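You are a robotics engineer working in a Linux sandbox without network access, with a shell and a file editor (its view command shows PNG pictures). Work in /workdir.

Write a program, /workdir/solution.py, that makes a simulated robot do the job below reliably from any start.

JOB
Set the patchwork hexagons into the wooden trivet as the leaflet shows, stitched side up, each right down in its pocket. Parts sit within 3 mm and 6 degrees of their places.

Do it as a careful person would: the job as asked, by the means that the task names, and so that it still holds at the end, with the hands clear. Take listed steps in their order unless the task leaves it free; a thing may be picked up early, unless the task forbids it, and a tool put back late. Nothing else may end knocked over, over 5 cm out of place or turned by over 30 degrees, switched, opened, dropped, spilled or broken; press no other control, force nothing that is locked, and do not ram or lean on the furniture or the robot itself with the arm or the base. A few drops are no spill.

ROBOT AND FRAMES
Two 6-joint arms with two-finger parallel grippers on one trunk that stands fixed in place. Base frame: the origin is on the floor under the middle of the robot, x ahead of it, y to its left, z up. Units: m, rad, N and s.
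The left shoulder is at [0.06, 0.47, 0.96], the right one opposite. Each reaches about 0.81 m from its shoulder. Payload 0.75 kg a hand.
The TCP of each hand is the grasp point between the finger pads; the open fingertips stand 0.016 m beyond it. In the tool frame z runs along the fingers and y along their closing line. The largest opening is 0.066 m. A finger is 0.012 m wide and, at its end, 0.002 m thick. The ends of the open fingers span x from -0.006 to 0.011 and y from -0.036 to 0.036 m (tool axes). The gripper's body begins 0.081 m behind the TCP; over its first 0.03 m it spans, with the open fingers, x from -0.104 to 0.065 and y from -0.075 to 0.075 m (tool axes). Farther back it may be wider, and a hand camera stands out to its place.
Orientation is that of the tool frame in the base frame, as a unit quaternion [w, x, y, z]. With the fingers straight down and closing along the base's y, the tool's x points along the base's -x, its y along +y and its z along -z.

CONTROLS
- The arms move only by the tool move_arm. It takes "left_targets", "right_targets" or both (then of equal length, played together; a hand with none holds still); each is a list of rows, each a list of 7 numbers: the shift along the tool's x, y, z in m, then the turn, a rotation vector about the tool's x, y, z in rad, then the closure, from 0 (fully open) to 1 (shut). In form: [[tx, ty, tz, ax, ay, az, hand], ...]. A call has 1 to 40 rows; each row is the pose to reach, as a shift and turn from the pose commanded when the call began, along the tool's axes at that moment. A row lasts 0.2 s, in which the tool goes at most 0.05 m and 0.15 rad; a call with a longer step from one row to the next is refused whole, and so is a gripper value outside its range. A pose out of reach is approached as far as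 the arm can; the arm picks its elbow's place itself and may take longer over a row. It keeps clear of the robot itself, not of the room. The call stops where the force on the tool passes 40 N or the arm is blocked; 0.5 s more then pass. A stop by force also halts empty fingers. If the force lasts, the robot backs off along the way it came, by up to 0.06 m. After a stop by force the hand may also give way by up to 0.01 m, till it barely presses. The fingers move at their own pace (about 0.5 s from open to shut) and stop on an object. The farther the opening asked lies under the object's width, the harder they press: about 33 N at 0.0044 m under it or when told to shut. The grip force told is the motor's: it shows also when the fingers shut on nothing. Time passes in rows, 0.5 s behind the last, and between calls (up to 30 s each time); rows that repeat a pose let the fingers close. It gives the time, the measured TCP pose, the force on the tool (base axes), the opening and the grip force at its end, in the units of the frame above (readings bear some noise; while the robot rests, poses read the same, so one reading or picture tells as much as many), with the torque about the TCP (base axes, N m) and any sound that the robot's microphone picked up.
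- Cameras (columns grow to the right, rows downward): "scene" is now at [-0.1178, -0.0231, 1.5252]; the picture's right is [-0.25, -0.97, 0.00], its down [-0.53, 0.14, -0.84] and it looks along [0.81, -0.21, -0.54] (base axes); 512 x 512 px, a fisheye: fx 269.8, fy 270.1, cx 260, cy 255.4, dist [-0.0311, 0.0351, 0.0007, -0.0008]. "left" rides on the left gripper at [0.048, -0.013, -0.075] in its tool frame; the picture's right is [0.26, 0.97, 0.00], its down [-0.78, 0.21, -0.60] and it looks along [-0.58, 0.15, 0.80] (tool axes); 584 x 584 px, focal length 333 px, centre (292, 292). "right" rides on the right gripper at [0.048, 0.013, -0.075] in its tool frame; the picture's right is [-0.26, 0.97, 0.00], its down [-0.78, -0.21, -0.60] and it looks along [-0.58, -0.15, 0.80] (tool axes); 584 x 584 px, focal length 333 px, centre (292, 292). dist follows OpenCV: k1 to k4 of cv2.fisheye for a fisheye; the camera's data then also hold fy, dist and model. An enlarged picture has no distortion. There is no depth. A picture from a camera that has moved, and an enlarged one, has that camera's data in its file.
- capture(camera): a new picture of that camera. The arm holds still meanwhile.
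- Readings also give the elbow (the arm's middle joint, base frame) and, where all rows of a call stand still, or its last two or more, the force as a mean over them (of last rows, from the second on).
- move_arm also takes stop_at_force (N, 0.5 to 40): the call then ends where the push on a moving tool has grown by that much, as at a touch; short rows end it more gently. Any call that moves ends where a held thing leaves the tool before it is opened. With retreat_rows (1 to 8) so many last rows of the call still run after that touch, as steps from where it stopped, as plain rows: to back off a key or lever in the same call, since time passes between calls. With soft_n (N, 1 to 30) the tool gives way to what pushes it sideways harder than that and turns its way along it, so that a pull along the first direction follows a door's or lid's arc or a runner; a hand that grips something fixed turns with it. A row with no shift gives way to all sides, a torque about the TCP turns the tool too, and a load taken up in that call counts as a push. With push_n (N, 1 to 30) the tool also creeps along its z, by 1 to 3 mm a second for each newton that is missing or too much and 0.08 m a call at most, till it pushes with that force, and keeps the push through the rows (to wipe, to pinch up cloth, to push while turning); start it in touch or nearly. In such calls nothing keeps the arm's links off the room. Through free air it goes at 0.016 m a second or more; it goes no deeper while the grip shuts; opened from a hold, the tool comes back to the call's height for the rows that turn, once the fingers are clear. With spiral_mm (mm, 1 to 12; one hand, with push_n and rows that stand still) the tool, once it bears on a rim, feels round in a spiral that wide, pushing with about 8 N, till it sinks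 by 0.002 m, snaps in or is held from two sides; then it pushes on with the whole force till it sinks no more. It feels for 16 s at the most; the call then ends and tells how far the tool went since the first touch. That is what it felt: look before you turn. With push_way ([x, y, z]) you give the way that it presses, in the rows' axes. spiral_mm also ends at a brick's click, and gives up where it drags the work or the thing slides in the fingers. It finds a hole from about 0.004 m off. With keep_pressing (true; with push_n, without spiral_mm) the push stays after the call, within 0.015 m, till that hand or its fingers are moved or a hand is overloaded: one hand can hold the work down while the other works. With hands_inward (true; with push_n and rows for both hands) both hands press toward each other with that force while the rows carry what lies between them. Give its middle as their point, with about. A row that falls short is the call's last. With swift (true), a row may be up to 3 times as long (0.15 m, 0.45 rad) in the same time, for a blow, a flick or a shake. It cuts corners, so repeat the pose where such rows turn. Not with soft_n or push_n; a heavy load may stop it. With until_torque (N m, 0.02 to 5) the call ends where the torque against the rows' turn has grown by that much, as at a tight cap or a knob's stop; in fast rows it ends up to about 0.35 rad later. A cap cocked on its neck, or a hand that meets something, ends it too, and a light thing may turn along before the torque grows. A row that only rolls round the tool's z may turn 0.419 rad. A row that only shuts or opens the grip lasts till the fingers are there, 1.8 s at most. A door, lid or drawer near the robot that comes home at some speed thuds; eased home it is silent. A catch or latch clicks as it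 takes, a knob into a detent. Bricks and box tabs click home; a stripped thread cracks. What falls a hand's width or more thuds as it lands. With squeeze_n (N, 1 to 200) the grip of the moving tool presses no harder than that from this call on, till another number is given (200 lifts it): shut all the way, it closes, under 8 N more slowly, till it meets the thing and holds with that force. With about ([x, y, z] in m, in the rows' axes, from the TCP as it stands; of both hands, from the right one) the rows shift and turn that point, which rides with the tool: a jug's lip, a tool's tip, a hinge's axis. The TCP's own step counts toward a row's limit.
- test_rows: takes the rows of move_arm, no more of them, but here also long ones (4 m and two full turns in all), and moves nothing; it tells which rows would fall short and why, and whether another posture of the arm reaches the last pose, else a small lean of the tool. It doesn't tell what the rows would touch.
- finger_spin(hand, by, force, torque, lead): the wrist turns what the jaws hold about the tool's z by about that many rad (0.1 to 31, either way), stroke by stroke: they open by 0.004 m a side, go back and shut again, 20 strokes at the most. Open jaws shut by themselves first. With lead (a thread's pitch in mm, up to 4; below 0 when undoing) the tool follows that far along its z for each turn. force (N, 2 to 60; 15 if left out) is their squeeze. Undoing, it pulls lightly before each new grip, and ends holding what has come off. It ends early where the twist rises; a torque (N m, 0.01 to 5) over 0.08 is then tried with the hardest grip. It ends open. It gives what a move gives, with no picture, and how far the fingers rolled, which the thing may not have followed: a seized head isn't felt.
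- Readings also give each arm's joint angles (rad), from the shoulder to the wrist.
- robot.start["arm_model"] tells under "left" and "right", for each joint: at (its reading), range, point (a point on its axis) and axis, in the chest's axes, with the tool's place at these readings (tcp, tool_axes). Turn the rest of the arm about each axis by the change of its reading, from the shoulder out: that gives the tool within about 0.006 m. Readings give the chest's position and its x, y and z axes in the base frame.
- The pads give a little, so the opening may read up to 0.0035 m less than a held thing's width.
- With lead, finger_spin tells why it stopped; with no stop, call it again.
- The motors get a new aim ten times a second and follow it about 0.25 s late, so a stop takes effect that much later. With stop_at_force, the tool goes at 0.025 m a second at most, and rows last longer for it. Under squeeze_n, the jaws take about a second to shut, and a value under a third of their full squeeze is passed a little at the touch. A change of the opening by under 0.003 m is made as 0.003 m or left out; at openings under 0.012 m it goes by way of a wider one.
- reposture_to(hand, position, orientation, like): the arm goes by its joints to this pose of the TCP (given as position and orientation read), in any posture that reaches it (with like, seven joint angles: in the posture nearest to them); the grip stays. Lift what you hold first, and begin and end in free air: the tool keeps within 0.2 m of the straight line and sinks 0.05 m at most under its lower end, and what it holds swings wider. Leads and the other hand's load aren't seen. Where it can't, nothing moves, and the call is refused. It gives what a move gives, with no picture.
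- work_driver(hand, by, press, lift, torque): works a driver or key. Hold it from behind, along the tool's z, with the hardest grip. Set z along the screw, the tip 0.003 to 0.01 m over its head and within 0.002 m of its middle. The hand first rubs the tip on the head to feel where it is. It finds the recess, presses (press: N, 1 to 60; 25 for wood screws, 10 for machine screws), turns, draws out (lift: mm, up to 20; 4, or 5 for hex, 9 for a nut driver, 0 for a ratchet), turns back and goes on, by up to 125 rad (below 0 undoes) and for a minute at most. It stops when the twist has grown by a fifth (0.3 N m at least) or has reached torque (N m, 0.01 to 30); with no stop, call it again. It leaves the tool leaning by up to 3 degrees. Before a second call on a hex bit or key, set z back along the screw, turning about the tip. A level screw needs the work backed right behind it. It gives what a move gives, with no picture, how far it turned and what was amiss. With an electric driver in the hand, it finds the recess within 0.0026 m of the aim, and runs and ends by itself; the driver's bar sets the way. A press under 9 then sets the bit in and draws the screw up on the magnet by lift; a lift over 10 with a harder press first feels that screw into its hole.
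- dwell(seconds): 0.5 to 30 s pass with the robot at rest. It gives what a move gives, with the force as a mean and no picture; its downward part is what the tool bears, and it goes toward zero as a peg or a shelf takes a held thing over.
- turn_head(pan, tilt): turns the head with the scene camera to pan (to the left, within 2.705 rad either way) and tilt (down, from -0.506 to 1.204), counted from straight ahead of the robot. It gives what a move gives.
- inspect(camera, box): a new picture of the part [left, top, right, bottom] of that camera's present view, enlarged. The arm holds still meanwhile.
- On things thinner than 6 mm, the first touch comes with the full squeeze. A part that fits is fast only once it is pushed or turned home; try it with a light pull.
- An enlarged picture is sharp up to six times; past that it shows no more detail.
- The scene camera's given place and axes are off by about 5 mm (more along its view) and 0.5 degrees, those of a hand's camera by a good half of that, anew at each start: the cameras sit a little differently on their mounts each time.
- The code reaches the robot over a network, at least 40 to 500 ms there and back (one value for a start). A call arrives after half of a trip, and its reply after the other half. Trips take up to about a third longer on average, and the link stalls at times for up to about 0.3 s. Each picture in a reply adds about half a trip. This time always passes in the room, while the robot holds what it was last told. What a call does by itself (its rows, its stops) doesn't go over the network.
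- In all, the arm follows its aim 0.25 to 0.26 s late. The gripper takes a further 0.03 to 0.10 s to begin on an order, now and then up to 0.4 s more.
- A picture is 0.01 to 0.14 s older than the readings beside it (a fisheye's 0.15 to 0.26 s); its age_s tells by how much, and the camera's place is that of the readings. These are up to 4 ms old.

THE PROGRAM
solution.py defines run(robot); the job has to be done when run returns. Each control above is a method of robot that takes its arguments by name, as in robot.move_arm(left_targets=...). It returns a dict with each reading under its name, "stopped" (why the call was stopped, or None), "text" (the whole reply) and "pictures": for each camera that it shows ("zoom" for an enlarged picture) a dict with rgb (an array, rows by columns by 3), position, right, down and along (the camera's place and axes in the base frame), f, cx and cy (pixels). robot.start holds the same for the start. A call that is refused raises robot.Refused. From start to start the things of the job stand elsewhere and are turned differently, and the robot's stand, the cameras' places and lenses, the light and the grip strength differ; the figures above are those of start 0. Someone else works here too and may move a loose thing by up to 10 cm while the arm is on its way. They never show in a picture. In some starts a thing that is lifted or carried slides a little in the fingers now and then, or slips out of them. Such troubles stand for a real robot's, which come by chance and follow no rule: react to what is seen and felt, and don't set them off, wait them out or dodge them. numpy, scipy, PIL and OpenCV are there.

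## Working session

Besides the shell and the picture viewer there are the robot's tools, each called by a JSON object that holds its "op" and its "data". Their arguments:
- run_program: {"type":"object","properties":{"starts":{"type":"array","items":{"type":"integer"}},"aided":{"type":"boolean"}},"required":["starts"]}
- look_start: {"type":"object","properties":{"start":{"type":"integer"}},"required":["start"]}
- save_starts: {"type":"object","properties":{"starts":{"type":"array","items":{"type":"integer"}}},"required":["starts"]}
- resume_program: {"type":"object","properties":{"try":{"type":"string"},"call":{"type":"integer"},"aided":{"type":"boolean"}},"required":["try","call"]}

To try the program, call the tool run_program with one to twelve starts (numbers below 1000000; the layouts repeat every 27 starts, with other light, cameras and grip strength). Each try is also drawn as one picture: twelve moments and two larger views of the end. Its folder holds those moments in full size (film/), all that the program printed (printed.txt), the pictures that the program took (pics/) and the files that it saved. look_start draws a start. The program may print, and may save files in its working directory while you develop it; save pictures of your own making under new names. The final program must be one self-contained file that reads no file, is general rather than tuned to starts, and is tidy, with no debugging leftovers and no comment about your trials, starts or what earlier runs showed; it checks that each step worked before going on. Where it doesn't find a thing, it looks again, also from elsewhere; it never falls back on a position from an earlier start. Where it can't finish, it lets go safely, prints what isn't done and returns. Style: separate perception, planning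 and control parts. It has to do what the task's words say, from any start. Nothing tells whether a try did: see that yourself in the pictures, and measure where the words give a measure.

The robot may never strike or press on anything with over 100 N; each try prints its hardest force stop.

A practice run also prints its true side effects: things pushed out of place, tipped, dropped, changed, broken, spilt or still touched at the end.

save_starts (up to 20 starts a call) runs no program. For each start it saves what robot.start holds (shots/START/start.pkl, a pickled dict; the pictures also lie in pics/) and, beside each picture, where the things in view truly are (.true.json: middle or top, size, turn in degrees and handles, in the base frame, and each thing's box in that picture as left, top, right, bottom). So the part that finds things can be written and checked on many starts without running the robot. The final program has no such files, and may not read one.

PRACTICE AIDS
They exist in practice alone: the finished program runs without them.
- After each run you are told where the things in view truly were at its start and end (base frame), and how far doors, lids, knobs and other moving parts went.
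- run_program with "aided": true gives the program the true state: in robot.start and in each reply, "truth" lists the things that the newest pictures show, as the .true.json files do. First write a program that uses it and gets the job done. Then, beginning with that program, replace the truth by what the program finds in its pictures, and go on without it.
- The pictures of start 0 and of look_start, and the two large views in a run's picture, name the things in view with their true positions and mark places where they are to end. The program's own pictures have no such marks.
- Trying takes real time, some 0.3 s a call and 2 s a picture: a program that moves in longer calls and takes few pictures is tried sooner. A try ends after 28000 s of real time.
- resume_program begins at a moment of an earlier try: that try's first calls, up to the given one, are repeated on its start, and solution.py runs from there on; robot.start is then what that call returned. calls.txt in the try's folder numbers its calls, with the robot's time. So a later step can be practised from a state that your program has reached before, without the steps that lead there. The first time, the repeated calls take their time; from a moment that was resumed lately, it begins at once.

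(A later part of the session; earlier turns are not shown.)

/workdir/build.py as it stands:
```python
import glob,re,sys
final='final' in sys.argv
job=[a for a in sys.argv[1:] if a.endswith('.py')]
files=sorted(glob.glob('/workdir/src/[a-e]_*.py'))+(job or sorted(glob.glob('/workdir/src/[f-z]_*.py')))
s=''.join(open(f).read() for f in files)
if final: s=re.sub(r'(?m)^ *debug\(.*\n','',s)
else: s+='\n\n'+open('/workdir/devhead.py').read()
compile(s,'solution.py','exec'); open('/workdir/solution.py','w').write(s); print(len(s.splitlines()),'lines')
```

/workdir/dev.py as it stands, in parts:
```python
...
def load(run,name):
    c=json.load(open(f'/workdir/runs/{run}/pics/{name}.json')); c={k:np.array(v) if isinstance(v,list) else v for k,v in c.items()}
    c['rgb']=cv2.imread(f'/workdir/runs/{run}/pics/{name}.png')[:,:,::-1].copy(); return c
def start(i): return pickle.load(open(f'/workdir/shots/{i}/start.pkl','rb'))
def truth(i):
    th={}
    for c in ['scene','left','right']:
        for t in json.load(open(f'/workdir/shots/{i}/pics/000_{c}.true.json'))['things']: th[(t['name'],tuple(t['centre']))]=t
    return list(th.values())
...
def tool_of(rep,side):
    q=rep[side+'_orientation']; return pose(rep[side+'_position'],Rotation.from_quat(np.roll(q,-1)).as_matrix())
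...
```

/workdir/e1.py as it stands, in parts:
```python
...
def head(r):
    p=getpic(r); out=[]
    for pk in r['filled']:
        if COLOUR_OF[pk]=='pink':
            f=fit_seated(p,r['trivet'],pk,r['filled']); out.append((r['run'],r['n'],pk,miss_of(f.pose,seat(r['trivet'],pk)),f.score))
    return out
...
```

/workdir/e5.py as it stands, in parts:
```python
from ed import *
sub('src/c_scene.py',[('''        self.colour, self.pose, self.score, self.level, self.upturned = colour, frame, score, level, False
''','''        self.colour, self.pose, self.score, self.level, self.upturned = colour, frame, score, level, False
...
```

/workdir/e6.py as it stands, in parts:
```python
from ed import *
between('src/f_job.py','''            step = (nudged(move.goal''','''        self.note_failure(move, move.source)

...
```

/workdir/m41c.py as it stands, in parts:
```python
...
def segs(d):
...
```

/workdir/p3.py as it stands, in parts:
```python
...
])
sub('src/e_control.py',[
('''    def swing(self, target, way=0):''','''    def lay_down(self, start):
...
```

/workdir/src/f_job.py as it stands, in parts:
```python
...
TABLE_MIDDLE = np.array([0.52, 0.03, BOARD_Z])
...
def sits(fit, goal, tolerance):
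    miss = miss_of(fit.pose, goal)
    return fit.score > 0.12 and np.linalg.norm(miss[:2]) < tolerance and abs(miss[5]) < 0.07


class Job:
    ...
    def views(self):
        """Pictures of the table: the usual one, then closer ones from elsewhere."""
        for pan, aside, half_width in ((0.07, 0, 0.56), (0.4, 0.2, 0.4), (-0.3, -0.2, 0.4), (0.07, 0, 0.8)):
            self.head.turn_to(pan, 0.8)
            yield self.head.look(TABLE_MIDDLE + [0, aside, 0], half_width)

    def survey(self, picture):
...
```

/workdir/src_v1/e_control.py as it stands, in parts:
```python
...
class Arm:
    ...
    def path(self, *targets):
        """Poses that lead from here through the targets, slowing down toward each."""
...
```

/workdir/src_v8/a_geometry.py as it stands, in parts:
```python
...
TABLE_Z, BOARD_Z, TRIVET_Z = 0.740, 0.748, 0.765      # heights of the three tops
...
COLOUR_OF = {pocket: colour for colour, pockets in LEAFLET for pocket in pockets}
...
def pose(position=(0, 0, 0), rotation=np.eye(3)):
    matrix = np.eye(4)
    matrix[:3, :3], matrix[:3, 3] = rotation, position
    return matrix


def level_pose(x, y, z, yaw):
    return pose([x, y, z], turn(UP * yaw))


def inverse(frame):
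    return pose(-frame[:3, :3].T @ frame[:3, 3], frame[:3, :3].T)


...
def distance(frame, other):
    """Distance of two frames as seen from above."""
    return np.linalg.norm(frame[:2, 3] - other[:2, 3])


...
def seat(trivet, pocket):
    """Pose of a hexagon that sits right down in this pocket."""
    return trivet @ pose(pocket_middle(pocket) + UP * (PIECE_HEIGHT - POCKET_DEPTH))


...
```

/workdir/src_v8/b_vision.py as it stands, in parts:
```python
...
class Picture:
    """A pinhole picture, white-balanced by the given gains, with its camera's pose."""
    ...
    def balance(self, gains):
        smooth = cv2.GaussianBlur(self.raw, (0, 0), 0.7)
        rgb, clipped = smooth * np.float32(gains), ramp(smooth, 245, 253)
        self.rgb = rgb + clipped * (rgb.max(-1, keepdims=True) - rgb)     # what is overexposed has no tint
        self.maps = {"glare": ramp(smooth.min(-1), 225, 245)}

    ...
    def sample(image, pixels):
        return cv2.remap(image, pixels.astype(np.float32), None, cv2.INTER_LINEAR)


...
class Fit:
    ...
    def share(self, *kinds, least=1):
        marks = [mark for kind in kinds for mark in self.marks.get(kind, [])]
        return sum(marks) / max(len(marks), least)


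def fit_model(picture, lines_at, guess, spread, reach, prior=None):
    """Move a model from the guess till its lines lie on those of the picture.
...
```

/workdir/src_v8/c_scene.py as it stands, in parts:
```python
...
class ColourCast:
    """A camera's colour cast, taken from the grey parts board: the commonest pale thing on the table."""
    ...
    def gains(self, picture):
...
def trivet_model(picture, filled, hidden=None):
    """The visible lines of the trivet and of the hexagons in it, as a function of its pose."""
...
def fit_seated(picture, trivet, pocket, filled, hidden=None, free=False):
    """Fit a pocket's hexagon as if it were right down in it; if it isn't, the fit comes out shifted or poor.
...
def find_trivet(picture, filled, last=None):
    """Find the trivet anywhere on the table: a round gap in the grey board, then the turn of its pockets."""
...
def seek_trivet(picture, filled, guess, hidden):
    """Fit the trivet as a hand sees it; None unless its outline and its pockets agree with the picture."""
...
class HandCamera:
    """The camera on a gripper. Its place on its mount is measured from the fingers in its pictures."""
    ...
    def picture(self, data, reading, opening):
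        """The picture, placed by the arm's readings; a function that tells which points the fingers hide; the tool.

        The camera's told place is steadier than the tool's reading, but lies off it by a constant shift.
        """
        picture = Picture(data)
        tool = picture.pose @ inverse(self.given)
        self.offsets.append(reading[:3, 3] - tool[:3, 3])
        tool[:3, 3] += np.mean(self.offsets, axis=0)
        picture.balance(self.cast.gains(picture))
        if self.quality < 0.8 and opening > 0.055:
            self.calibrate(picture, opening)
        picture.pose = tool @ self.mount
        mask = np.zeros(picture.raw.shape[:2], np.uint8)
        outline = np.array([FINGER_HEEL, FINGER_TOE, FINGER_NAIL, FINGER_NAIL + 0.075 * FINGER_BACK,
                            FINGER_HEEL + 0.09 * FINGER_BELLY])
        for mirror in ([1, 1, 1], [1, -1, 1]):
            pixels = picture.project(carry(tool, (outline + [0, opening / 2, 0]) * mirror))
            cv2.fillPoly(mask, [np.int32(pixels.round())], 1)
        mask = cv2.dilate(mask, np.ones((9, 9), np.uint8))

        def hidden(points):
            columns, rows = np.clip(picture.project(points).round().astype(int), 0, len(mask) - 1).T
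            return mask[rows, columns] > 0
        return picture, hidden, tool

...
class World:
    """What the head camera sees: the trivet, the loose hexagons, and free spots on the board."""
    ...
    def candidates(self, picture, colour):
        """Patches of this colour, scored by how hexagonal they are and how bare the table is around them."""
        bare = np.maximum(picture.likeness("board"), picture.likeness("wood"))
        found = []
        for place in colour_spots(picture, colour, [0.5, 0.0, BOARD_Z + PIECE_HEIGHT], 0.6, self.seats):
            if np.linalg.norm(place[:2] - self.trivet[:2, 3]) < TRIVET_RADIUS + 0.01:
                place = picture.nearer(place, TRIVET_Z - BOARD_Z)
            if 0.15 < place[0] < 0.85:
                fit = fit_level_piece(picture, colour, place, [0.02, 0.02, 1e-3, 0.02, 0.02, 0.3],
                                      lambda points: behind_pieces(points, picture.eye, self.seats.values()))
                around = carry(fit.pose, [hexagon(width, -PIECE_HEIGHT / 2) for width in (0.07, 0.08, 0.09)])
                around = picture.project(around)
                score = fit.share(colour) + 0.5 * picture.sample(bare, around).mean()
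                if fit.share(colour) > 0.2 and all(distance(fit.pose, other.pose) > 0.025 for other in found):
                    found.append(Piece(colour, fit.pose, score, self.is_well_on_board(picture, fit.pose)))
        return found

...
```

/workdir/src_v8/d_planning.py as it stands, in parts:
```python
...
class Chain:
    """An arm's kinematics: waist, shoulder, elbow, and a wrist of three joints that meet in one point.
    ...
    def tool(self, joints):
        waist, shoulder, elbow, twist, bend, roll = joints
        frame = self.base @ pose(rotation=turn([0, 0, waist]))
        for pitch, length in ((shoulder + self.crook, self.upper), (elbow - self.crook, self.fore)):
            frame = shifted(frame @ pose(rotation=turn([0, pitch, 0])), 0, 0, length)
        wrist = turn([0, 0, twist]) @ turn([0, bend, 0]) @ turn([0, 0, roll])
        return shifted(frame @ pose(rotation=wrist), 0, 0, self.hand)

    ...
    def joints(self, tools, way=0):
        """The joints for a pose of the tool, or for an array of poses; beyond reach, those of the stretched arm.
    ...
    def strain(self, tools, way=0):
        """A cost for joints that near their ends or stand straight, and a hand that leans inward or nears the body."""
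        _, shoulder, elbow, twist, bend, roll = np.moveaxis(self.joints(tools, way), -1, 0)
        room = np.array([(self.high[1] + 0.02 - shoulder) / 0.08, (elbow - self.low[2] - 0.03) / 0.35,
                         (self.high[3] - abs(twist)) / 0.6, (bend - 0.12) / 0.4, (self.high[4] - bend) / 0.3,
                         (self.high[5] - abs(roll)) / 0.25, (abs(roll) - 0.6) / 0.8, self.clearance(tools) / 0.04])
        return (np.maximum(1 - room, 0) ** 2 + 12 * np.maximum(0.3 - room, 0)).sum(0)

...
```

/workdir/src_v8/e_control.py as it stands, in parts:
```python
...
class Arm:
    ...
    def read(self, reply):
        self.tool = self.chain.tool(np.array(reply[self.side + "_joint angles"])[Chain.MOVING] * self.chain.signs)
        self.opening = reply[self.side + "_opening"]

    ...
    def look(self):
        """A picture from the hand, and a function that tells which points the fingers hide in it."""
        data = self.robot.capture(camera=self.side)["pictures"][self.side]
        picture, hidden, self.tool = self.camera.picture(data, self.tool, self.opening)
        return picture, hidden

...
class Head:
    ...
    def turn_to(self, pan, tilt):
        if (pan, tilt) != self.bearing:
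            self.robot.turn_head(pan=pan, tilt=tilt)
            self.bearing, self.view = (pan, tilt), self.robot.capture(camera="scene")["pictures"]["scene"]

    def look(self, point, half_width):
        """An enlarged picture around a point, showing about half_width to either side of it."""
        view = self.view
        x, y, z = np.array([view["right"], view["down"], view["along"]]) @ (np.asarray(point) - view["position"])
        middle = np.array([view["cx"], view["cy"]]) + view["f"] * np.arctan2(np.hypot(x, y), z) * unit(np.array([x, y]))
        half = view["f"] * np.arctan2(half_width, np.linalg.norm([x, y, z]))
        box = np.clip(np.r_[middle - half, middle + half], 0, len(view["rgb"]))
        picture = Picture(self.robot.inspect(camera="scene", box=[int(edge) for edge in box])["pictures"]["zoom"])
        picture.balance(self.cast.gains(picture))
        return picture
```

```bash
cd /workdir; export OMP_NUM_THREADS=1; python - <<'E'
def sub(p,a,b):
    s=open(p).read(); assert s.count(a)==1,(p,a); open(p,'w').write(s.replace(a,b))
sub('src/c_scene.py','''                score = fit.share(colour) + 0.5 * picture.sample(bare, around).mean()
                if fit.share(colour) > 0.2 and all(distance(fit.pose, other.pose) > 0.025 for other in found):
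''','''                outline = fit.share(colour, "crease")
                score = outline + 0.5 * picture.sample(bare, around).mean()
                if outline > 0.2 and all(distance(fit.pose, other.pose) > 0.025 for other in found):
''')
sub('src/e_control.py','''    def look(self, point, half_width):
        """An enlarged picture around a point, showing about half_width to either side of it."""''','''    def look(self, point, half_width, warmth=0.0):
        """An enlarged picture around a point, about half_width to either side, balanced for light that much warmer."""''')
sub('src/e_control.py','''        picture.balance(self.cast.gains(picture))
        return picture''','''        picture.balance(self.cast.gains(picture) * np.exp([-warmth, 0, warmth]))
        return picture''')
sub('src/f_job.py','''        """Pictures of the table: the usual one, then closer ones from elsewhere."""
        for pan, aside, half_width in ((0.07, 0, 0.56), (0.4, 0.2, 0.4), (-0.3, -0.2, 0.4), (0.07, 0, 0.8)):
            self.head.turn_to(pan, 0.8)
            yield self.head.look(TABLE_MIDDLE + [0, aside, 0], half_width)
''','''        """Pictures of the table: the usual one, closer ones from elsewhere, then all again for things in the sun."""
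        for warmth in (0, 0.05):
            for pan, aside, half_width in ((0.07, 0, 0.56), (0.4, 0.2, 0.4), (-0.3, -0.2, 0.4), (0.07, 0, 0.8)):
                self.head.turn_to(pan, 0.8)
                yield self.head.look(TABLE_MIDDLE + [0, aside, 0], half_width, warmth)
''')
E
cat > s6.py <<'E'
from dev import *
import os
from multiprocessing import Pool
def tint(w): return np.exp(np.array([w,0,-w]))
def job(run):
    s=int(run.split('start')[1])
    zs=[os.path.basename(p)[:-4] for p in sorted(glob.glob(f'runs/{run}/pics/*_zoom.png'),key=lambda f:int(os.path.basename(f).split('_')[0]))]
    cast=ColourCast()
    for z in zs[:8]: g=cast.gains(Picture(load(run,z)))
    p=Picture(load(run,zs[0]))
    T=[t for t in truth(s%27) if 'hexagon' in t['name']]
    res={}
    for w in (0,0.02,0.04,-0.05):
        p.balance(g*tint(w))
        fit=find_trivet(p,[]); W=World(p,fit.pose,[])
        miss=[t['name'][0] for t in T if not any(q.colour==t['name'].split()[0] and np.linalg.norm(q.pose[:2,3]-t['centre'][:2])<0.04 for q in W.pieces)]
        res[w]=(round(fit.score,2),''.join(miss))
    return run,res
if __name__=='__main__':
    runs=[os.path.basename(d) for r in ('026','032','033','036','041') for d in sorted(glob.glob(f'runs/{r}_start*'))]
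    with Pool(3) as P: R=P.map(job,runs)
    for run,res in R:
        if any(m or q<0.25 for q,m in res.values()): print(run,res)
    for w in R[0][1]: print(w,sum(bool(r[w][1]) for _,r in R),'of',len(R))
E
time python s6.py | sed 's/np.float[0-9]*//g'; python s2.py | grep zoom | sed 's/np.float[0-9]*//g'
```

```text
026_start54 {0: ((0.51), ''), 0.02: ((0.53), ''), 0.04: ((0.54), 'p'), -0.05: ((0.4), '')}
026_start61 {0: ((0.54), ''), 0.02: ((0.55), ''), 0.04: ((0.56), 'p'), -0.05: ((0.45), '')}
026_start62 {0: ((0.52), ''), 0.02: ((0.55), ''), 0.04: ((0.56), 'pp'), -0.05: ((0.42), '')}
026_start64 {0: ((0.52), ''), 0.02: ((0.53), ''), 0.04: ((0.54), 'p'), -0.05: ((0.44), '')}
026_start66 {0: ((0.54), ''), 0.02: ((0.56), ''), 0.04: ((0.57), 'p'), -0.05: ((0.44), '')}
026_start72 {0: ((0.51), ''), 0.02: ((0.53), ''), 0.04: ((0.54), 'pp'), -0.05: ((0.42), '')}
026_start76 {0: ((0.52), ''), 0.02: ((0.53), ''), 0.04: ((0.54), 'pp'), -0.05: ((0.44), '')}
026_start79 {0: ((0.56), ''), 0.02: ((0.57), ''), 0.04: ((0.58), 'pp'), -0.05: ((0.49), '')}
026_start80 {0: ((0.51), ''), 0.02: ((0.52), 'pp'), 0.04: ((0.53), 'pp'), -0.05: ((0.42), '')}
032_start10007 {0: ((0.56), ''), 0.02: ((0.58), ''), 0.04: ((0.59), 'p'), -0.05: ((0.47), '')}
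032_start1001 {0: ((0.45), ''), 0.02: ((0.47), ''), 0.04: ((0.47), 'p'), -0.05: ((0.38), '')}
032_start4005 {0: ((0.5), ''), 0.02: ((0.51), ''), 0.04: ((0.52), 'pp'), -0.05: ((0.41), '')}
032_start6007 {0: ((0.55), ''), 0.02: ((0.57), ''), 0.04: ((0.58), 'pp'), -0.05: ((0.45), '')}
032_start9007 {0: ((0.57), ''), 0.02: ((0.59), ''), 0.04: ((0.59), 'p'), -0.05: ((0.49), '')}
033_start14338 {0: ((0.47), ''), 0.02: ((0.49), ''), 0.04: ((0.49), 'pp'), -0.05: ((0.4), '')}
033_start16555 {0: ((0.51), ''), 0.02: ((0.52), ''), 0.04: ((0.53), 'pp'), -0.05: ((0.43), '')}
033_start17800 {0: ((0.53), ''), 0.02: ((0.56), ''), 0.04: ((0.58), 'pp'), -0.05: ((0.4), '')}
033_start19801 {0: ((0.56), ''), 0.02: ((0.58), ''), 0.04: ((0.59), 'p'), -0.05: ((0.45), '')}
033_start20775 {0: ((0.55), ''), 0.02: ((0.56), ''), 0.04: ((0.57), 'pp'), -0.05: ((0.45), '')}
033_start21915 {0: ((0.54), ''), 0.02: ((0.56), ''), 0.04: ((0.57), 'pp'), -0.05: ((0.44), '')}
033_start23052 {0: ((0.53), ''), 0.02: ((0.54), 'p'), 0.04: ((0.55), 'p'), -0.05: ((0.46), '')}
033_start23971 {0: ((0.56), ''), 0.02: ((0.58), ''), 0.04: ((0.58), 'p'), -0.05: ((0.45), '')}
033_start25106 {0: ((0.54), ''), 0.02: ((0.56), ''), 0.04: ((0.57), 'p'), -0.05: ((0.45), '')}
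036_start28403 {0: ((0.41), ''), 0.02: ((0.43), ''), 0.04: ((0.43), 'p'), -0.05: ((0.35), '')}
041_start107764 {0: ((0.52), ''), 0.02: ((0.54), ''), 0.04: ((0.54), 'p'), -0.05: ((0.45), '')}
041_start203256 {0: ((0.56), ''), 0.02: ((0.56), ''), 0.04: ((0.57), 'p'), -0.05: ((0.49), '')}
041_start232980 {0: ((0.59), ''), 0.02: ((0.6), ''), 0.04: ((0.61), 'pp'), -0.05: ((0.5), '')}
041_start251337 {0: ((0.52), ''), 0.02: ((0.53), ''), 0.04: ((0.54), 'p'), -0.05: ((0.44), '')}
041_start360111 {0: ((0.5), ''), 0.02: ((0.51), ''), 0.04: ((0.52), 'p'), -0.05: ((0.42), '')}
041_start364515 {0: ((0.52), ''), 0.02: ((0.54), ''), 0.04: ((0.55), 'p'), -0.05: ((0.41), '')}
041_start480410 {0: ((0.56), ''), 0.02: ((0.58), ''), 0.04: ((0.6), 'pp'), -0.05: ((0.46), '')}
041_start71121 {0: ((0.55), ''), 0.02: ((0.56), 'p'), 0.04: ((0.57), 'pp'), -0.05: ((0.49), '')}
041_start750146 {0: ((0.33), ''), 0.02: ((0.34), 'p'), 0.04: ((0.35), 'pp'), -0.05: ((0.27), '')}
0 0 of 51
0.02 4 of 51
0.04 33 of 51
-0.05 0 of 51
006_zoom [0.9632 1.     1.0592] 0.45 [(array([0.416, 0.339]), (1.22)), (array([ 0.555, -0.16 ]), (1.2))]
031_zoom [0.9632 1.     1.0592] 0.42 [(array([0.416, 0.339]), (1.22)), (array([ 0.555, -0.16 ]), (1.2))]
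059_zoom [1.0177 1.     0.9975] 0.61 [(array([0.416, 0.339]), (1.38)), (array([ 0.555, -0.161]), (0.89))]
085_zoom [1.0228 1.     0.9975] 0.63 [(array([0.416, 0.339]), (1.38)), (array([ 0.555, -0.161]), (0.8))]
117_zoom [1.0228 1.     0.9975] 0.64 [(array([0.417, 0.339]), (1.38)), (array([ 0.554, -0.161]), (0.83))]
143_zoom [1.0228 1.     0.9975] 0.66 [(array([ 0.555, -0.16 ]), (0.8))]
148_zoom [1.0228 1.     0.9975] 0.67 [(array([ 0.556, -0.163]), (0.78))]
real	2m14.097s
user	4m0.312s
sys	0m6.547s
```

```bash
cd /workdir; export OMP_NUM_THREADS=1; cat > s7.py <<'E'
from dev import *
import os
from multiprocessing import Pool
def tint(w): return np.exp(np.array([w,0,-w]))
def job(run):
    zs=[os.path.basename(p)[:-4] for p in sorted(glob.glob(f'runs/{run}/pics/*_zoom.png'),key=lambda f:int(os.path.basename(f).split('_')[0]))]
    cast=ColourCast()
    for z in zs[::3]: g=cast.gains(Picture(load(run,z)))
    filled=list(COLOUR_OF)
    p=Picture(load(run,zs[-2]),g); place=find_trivet(p,filled,level_pose(0,0,0,0))
    if place.score<0.2: return run,{}
    place=place.pose
    p=Picture(load(run,zs[-1])); res={}
    for w in (0,0.03,0.06):
        p.balance(g*tint(w))
        tv=fit_model(p,trivet_model(p,filled),place,[0.02]*3+[0.01,0.01,0.1],0.006).pose
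        fits={k:fit_seated(p,tv,k,filled) for k in filled}
        res[w]=([COLOUR_OF[k][0] for k,f in fits.items() if not sits(f,seat(tv,k),0.0016)],[(round(f.score,2),round(distance(f.pose,seat(tv,k))*1e3,1)) for k,f in fits.items() if COLOUR_OF[k]=='pink'])
    return run,res
if __name__=='__main__':
    runs=[os.path.basename(d) for r in ('032','033','041') for d in sorted(glob.glob(f'runs/{r}_start*'))]
    with Pool(3) as P: R=P.map(job,runs)
    for run,res in R: print(run,res)
E
time python s7.py | sed 's/np.float[0-9]*//g; s/[()]//g'
```

```text
032_start10007 {0: [], [0.57, 0.2, 0.55, 0.3], 0.03: [], [0.55, 0.2, 0.5, 0.3], 0.06: [], [0.42, 0.2, 0.4, 0.3]}
032_start1001 {0: [], [0.57, 0.2, 0.45, 0.1], 0.03: [], [0.53, 0.2, 0.42, 0.1], 0.06: [], [0.48, 0.2, 0.39, 0.1]}
032_start11008 {0: [], [0.56, 0.2, 0.46, 0.1], 0.03: [], [0.55, 0.2, 0.44, 0.1], 0.06: [], [0.54, 0.2, 0.39, 0.1]}
032_start12008 {0: [], [0.59, 0.3, 0.42, 0.3], 0.03: [], [0.59, 0.4, 0.41, 0.3], 0.06: [], [0.56, 0.4, 0.42, 0.3]}
032_start2003 {0: [], [0.58, 0.2, 0.5, 0.2], 0.03: [], [0.56, 0.2, 0.46, 0.2], 0.06: [], [0.5, 0.2, 0.38, 0.3]}
032_start3003 {0: [], [0.56, 0.3, 0.45, 0.3], 0.03: [], [0.55, 0.2, 0.44, 0.3], 0.06: [], [0.54, 0.2, 0.42, 0.3]}
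032_start4005 {0: [], [0.57, 0.4, 0.37, 0.5], 0.03: [], [0.55, 0.4, 0.36, 0.6], 0.06: [], [0.48, 0.4, 0.31, 0.6]}
032_start5006 {0: [], [0.57, 0.0, 0.45, 0.3], 0.03: [], [0.56, 0.0, 0.42, 0.3], 0.06: [], [0.52, 0.0, 0.4, 0.3]}
032_start6007 {0: [], [0.55, 0.0, 0.4, 0.4], 0.03: [], [0.53, 0.0, 0.39, 0.4], 0.06: [], [0.52, 0.1, 0.36, 0.4]}
032_start7007 {0: [], [0.57, 0.5, 0.36, 0.3], 0.03: [], [0.57, 0.5, 0.37, 0.4], 0.06: [], [0.53, 0.5, 0.35, 0.4]}
032_start8007 {0: [], [0.6, 0.1, 0.42, 0.3], 0.03: [], [0.56, 0.1, 0.41, 0.3], 0.06: [], [0.55, 0.1, 0.38, 0.3]}
032_start9007 {0: [], [0.54, 0.4, 0.49, 0.3], 0.03: [], [0.52, 0.3, 0.48, 0.3], 0.06: [], [0.5, 0.3, 0.4, 0.2]}
033_start13500 {0: [], [0.57, 0.5, 0.3, 0.3], 0.03: [], [0.55, 0.5, 0.31, 0.4], 0.06: [], [0.55, 0.5, 0.31, 0.4]}
033_start14338 {0: [], [0.57, 0.1, 0.49, 0.2], 0.03: [], [0.56, 0.1, 0.48, 0.2], 0.06: [], [0.42, 0.1, 0.42, 0.2]}
033_start15582 {0: [], [0.58, 0.3, 0.41, 0.1], 0.03: [], [0.56, 0.3, 0.43, 0.1], 0.06: [], [0.53, 0.3, 0.39, 0.1]}
033_start16555 {0: [], [0.56, 0.1, 0.48, 0.2], 0.03: [], [0.56, 0.1, 0.46, 0.2], 0.06: [], [0.45, 0.1, 0.41, 0.2]}
033_start17800 {0: [], [0.58, 0.2, 0.35, 0.2], 0.03: [], [0.55, 0.2, 0.33, 0.2], 0.06: [], [0.5, 0.3, 0.31, 0.2]}
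033_start18935 {0: [], [0.61, 0.4, 0.48, 0.2], 0.03: [], [0.59, 0.5, 0.47, 0.2], 0.06: [], [0.53, 0.5, 0.41, 0.2]}
033_start19801 {0: [], [0.55, 0.3, 0.45, 0.1], 0.03: [], [0.53, 0.2, 0.43, 0.1], 0.06: [], [0.51, 0.2, 0.38, 0.1]}
033_start20775 {0: [], [0.57, 0.2, 0.42, 0.2], 0.03: [], [0.54, 0.3, 0.42, 0.3], 0.06: [], [0.51, 0.3, 0.37, 0.3]}
033_start21915 {0: [], [0.59, 0.3, 0.44, 0.1], 0.03: [], [0.56, 0.3, 0.4, 0.0], 0.06: [], [0.42, 0.3, 0.35, 0.1]}
033_start23052 {0: [], [0.59, 0.2, 0.46, 0.1], 0.03: [], [0.55, 0.2, 0.44, 0.1], 0.06: [], [0.49, 0.2, 0.36, 0.1]}
033_start23971 {0: [], [0.6, 0.2, 0.49, 0.1], 0.03: [], [0.58, 0.2, 0.47, 0.1], 0.06: [], [0.48, 0.2, 0.4, 0.1]}
033_start25106 {0: [], [0.6, 0.6, 0.46, 0.5], 0.03: [], [0.56, 0.6, 0.42, 0.5], 0.06: [], [0.48, 0.6, 0.34, 0.4]}
041_start107764 {0: [], [0.55, 0.2, 0.48, 0.2], 0.03: [], [0.55, 0.2, 0.45, 0.2], 0.06: [], [0.54, 0.2, 0.39, 0.2]}
041_start144154 {0: [], [0.6, 0.3, 0.48, 0.2], 0.03: [], [0.58, 0.3, 0.44, 0.2], 0.06: [], [0.52, 0.4, 0.37, 0.3]}
041_start153486 {0: [], [0.56, 0.4, 0.41, 0.4], 0.03: [], [0.54, 0.4, 0.41, 0.4], 0.06: [], [0.54, 0.4, 0.41, 0.4]}
041_start203256 {0: [], [0.54, 0.2, 0.5, 0.2], 0.03: [], [0.54, 0.2, 0.47, 0.2], 0.06: [], [0.48, 0.3, 0.4, 0.2]}
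041_start232980 {0: [], [0.61, 0.4, 0.5, 0.3], 0.03: [], [0.58, 0.5, 0.48, 0.3], 0.06: [], [0.51, 0.5, 0.4, 0.3]}
041_start251337 {0: [], [0.55, 0.2, 0.47, 0.3], 0.03: [], [0.55, 0.2, 0.47, 0.3], 0.06: [], [0.52, 0.2, 0.43, 0.3]}
041_start360111 {0: [], [0.57, 0.2, 0.48, 0.1], 0.03: [], [0.55, 0.2, 0.44, 0.1], 0.06: [], [0.51, 0.2, 0.38, 0.1]}
041_start364515 {0: [], [0.61, 0.1, 0.32, 0.6], 0.03: [], [0.59, 0.1, 0.33, 0.6], 0.06: [], [0.56, 0.1, 0.32, 0.6]}
041_start480410 {0: [], [0.6, 0.2, 0.48, 0.3], 0.03: [], [0.58, 0.2, 0.42, 0.3], 0.06: [], [0.52, 0.2, 0.34, 0.3]}
041_start655975 {0: [], [0.56, 0.1, 0.39, 0.3], 0.03: [], [0.54, 0.1, 0.38, 0.3], 0.06: [], [0.53, 0.1, 0.36, 0.3]}
041_start71121 {0: [], [0.55, 0.4, 0.4, 0.5], 0.03: [], [0.53, 0.4, 0.37, 0.4], 0.06: [], [0.41, 0.4, 0.27, 0.5]}
041_start750146 {0: [], [0.57, 0.4, 0.46, 0.4], 0.03: [], [0.53, 0.4, 0.4, 0.3], 0.06: [], [0.41, 0.4, 0.32, 0.4]}
real	0m42.004s
user	1m20.708s
sys	0m1.735s
```

```bash
cd /workdir; export OMP_NUM_THREADS=1; cat > s8.py <<'E'
from dev import *
import os
from m41c import segs
run='041_start364515'; S=segs('runs/'+run); st=start(15); ch=Chain(st,'left')
cam=HandCamera(st['pictures']['left'],tool_of(st,'left'))
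print('low',ch.low,'high',ch.high)
cast=ColourCast()
for f in S[1][1]+S[2][1]:
    n=os.path.basename(f)[:-4]
    if 'left' not in n: continue
    p=Picture(load(run,n)); p.balance(cast.gains(p)); tool=p.pose@inverse(cam.given)
    s=''
    if int(n[:3])>44:
        fit=seek_trivet(p,[(-0.5,0)],level_pose(0.558,0,TRIVET_Z,0),lambda q:np.zeros(len(q),bool))
        s=None if fit is None else (round(fit.score,2),fit.pose[:3,3].round(4))
    print(n,tool[:3,3].round(4),ch.joints(tool).round(3),round(float(ch.strain(tool)),2),s)
E
python s8.py; sed -n 28,60p runs/041_start364515/calls.txt | tr '\n' ';'
```

```text
low [-3.0543 -1.8151  0.2859 -3.0543 -1.8326 -3.0543] high [3.0543 1.2217 3.1067 3.0543 2.1991 3.0543]
008_left [0.5952 0.1876 0.8345] [-0.564  0.758  1.247  0.361  0.736  2.378] 0.0 
011_left [0.597  0.1794 0.7911] [-0.588  0.859  1.217  0.457  0.691  2.216] 0.0 
016_left [0.5961 0.1817 0.7742] [-0.585  0.881  1.24   0.486  0.641  2.173] 0.0 
020_left [0.5245 0.002  0.8175] [-0.837  0.973  0.891  0.217  0.816  2.7  ] 0.0 
023_left [ 0.5219 -0.0016  0.7955] [-0.849  0.997  0.93   0.266  0.735  2.579] 0.0 
025_left [ 0.5228 -0.0018  0.786 ] [-0.848  1.017  0.925  0.27   0.721  2.575] 0.0 
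029_left [ 0.5234 -0.0029  0.8285] [-0.848  0.948  0.914  0.249  0.788  2.603] 0.0 
036_left [0.7022 0.1809 0.8357] [-0.363  1.018  0.836 -0.38   0.604 -2.569] 0.0 
038_left [0.7029 0.1785 0.7876] [-0.37   1.104  0.836 -0.415  0.511 -2.587] 0.0 
043_left [0.7018 0.1798 0.7722] [-0.366  1.144  0.797 -0.416  0.541 -2.584] 0.0 
047_left [0.5796 0.0135 0.8197] [-0.572  1.141  0.658 -0.716  0.9   -1.862] 0.0 (np.float64(0.58), array([ 0.5541, -0.0069,  0.7628]))
050_left [0.58   0.0097 0.799 ] [-0.564  1.243  0.531 -0.748  0.957 -1.878] 5.03 (np.float64(0.55), array([ 0.5542, -0.0071,  0.7628]))
052_left [0.5807 0.0119 0.7971] [-0.56   1.239  0.547 -0.756  0.949 -1.869] 4.28 (np.float64(0.57), array([ 0.5546, -0.007 ,  0.7629]))
055_left [0.5813 0.0121 0.7976] [-0.56   1.239  0.545 -0.753  0.95  -1.871] 4.29 (np.float64(0.56), array([ 0.5545, -0.0069,  0.763 ]))
057_left [0.5803 0.0129 0.7924] [-0.56   1.234  0.574 -0.766  0.929 -1.857] 3.34 (np.float64(0.55), array([ 0.5548, -0.007 ,  0.7628]))
060_left [0.5839 0.0115 0.7973] [-0.559  1.24   0.55  -0.766  0.93  -1.855] 4.41 (np.float64(0.57), array([ 0.5545, -0.0072,  0.7632]))
28 49.5 s capture;29 51.9 s move_arm;30 52.2 s capture;31 54.2 s move_arm;32 55.8 s move_arm;33 58.1 s move_arm;34 58.4 s capture;35 60.8 s move_arm;36 64.6 s move_arm;37 65.0 s capture;38 67.4 s move_arm;39 67.8 s capture;40 70.3 s move_arm;41 70.7 s capture;42 73.1 s move_arm;43 73.4 s capture;44 75.9 s move_arm;45 76.3 s capture;46 80.4 s move_arm;47 80.7 s capture;48 82.7 s move_arm;49 86.7 s move_arm;50 87.0 s inspect;51 95.7 s move_arm;52 96.1 s capture;53 98.4 s move_arm;54 99.9 s move_arm;55 101.6 s move_arm;56 103.4 s move_arm;57 106.2 s reposture_to;58 106.5 s inspect;59 108.7 s inspect;60 111.8 s reposture_to;
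```

```bash
cd /workdir; export OMP_NUM_THREADS=1; python build.py final; python lint.py; awk 'length>120{print FNR": "length}' solution.py; cp solution.py final_v9.py; rm -rf src_v9; cp -r src src_v9; diff final_v8.py final_v9.py; python - <<'E'
import random
random.seed(9)
lays=[2,4,6,8,9,11,13,14,16,17, 19,20,22,23,25,24,1,15,12,0,5,10, 3,7,18,21,26]
print([27*random.randint(1200,36000)+l for l in lays])
E
```

```text
1555 lines
undefined set()
699,700c699,701
<                 score = fit.share(colour) + 0.5 * picture.sample(bare, around).mean()
<                 if fit.share(colour) > 0.2 and all(distance(fit.pose, other.pose) > 0.025 for other in found):
---
>                 outline = fit.share(colour, "crease")
>                 score = outline + 0.5 * picture.sample(bare, around).mean()
>                 if outline > 0.2 and all(distance(fit.pose, other.pose) > 0.025 for other in found):
1150,1151c1151,1152
<     def look(self, point, half_width):
<         """An enlarged picture around a point, showing about half_width to either side of it."""
---
>     def look(self, point, half_width, warmth=0.0):
>         """An enlarged picture around a point, about half_width to either side, balanced for light that much warmer."""
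1158c1159
<         picture.balance(self.cast.gains(picture))
---
>         picture.balance(self.cast.gains(picture) * np.exp([-warmth, 0, warmth]))
1243,1246c1244,1248
<         """Pictures of the table: the usual one, then closer ones from elsewhere."""
<         for pan, aside, half_width in ((0.07, 0, 0.56), (0.4, 0.2, 0.4), (-0.3, -0.2, 0.4), (0.07, 0, 0.8)):
<             self.head.turn_to(pan, 0.8)
<             yield self.head.look(TABLE_MIDDLE + [0, aside, 0], half_width)
---
>         """Pictures of the table: the usual one, closer ones from elsewhere, then all again for things in the sun."""
>         for warmth in (0, 0.05):
>             for pan, aside, half_width in ((0.07, 0, 0.56), (0.4, 0.2, 0.4), (-0.3, -0.2, 0.4), (0.07, 0, 0.8)):
>                 self.head.turn_to(pan, 0.8)
>                 yield self.head.look(TABLE_MIDDLE + [0, aside, 0], half_width, warmth)
[851663, 692959, 505068, 277541, 361782, 43778, 631057, 922064, 852946, 175409, 623449, 104780, 703075, 332177, 832246, 780162, 310474, 330441, 453558, 123228, 228722, 266716, 928209, 144457, 711279, 212322, 547640]
```

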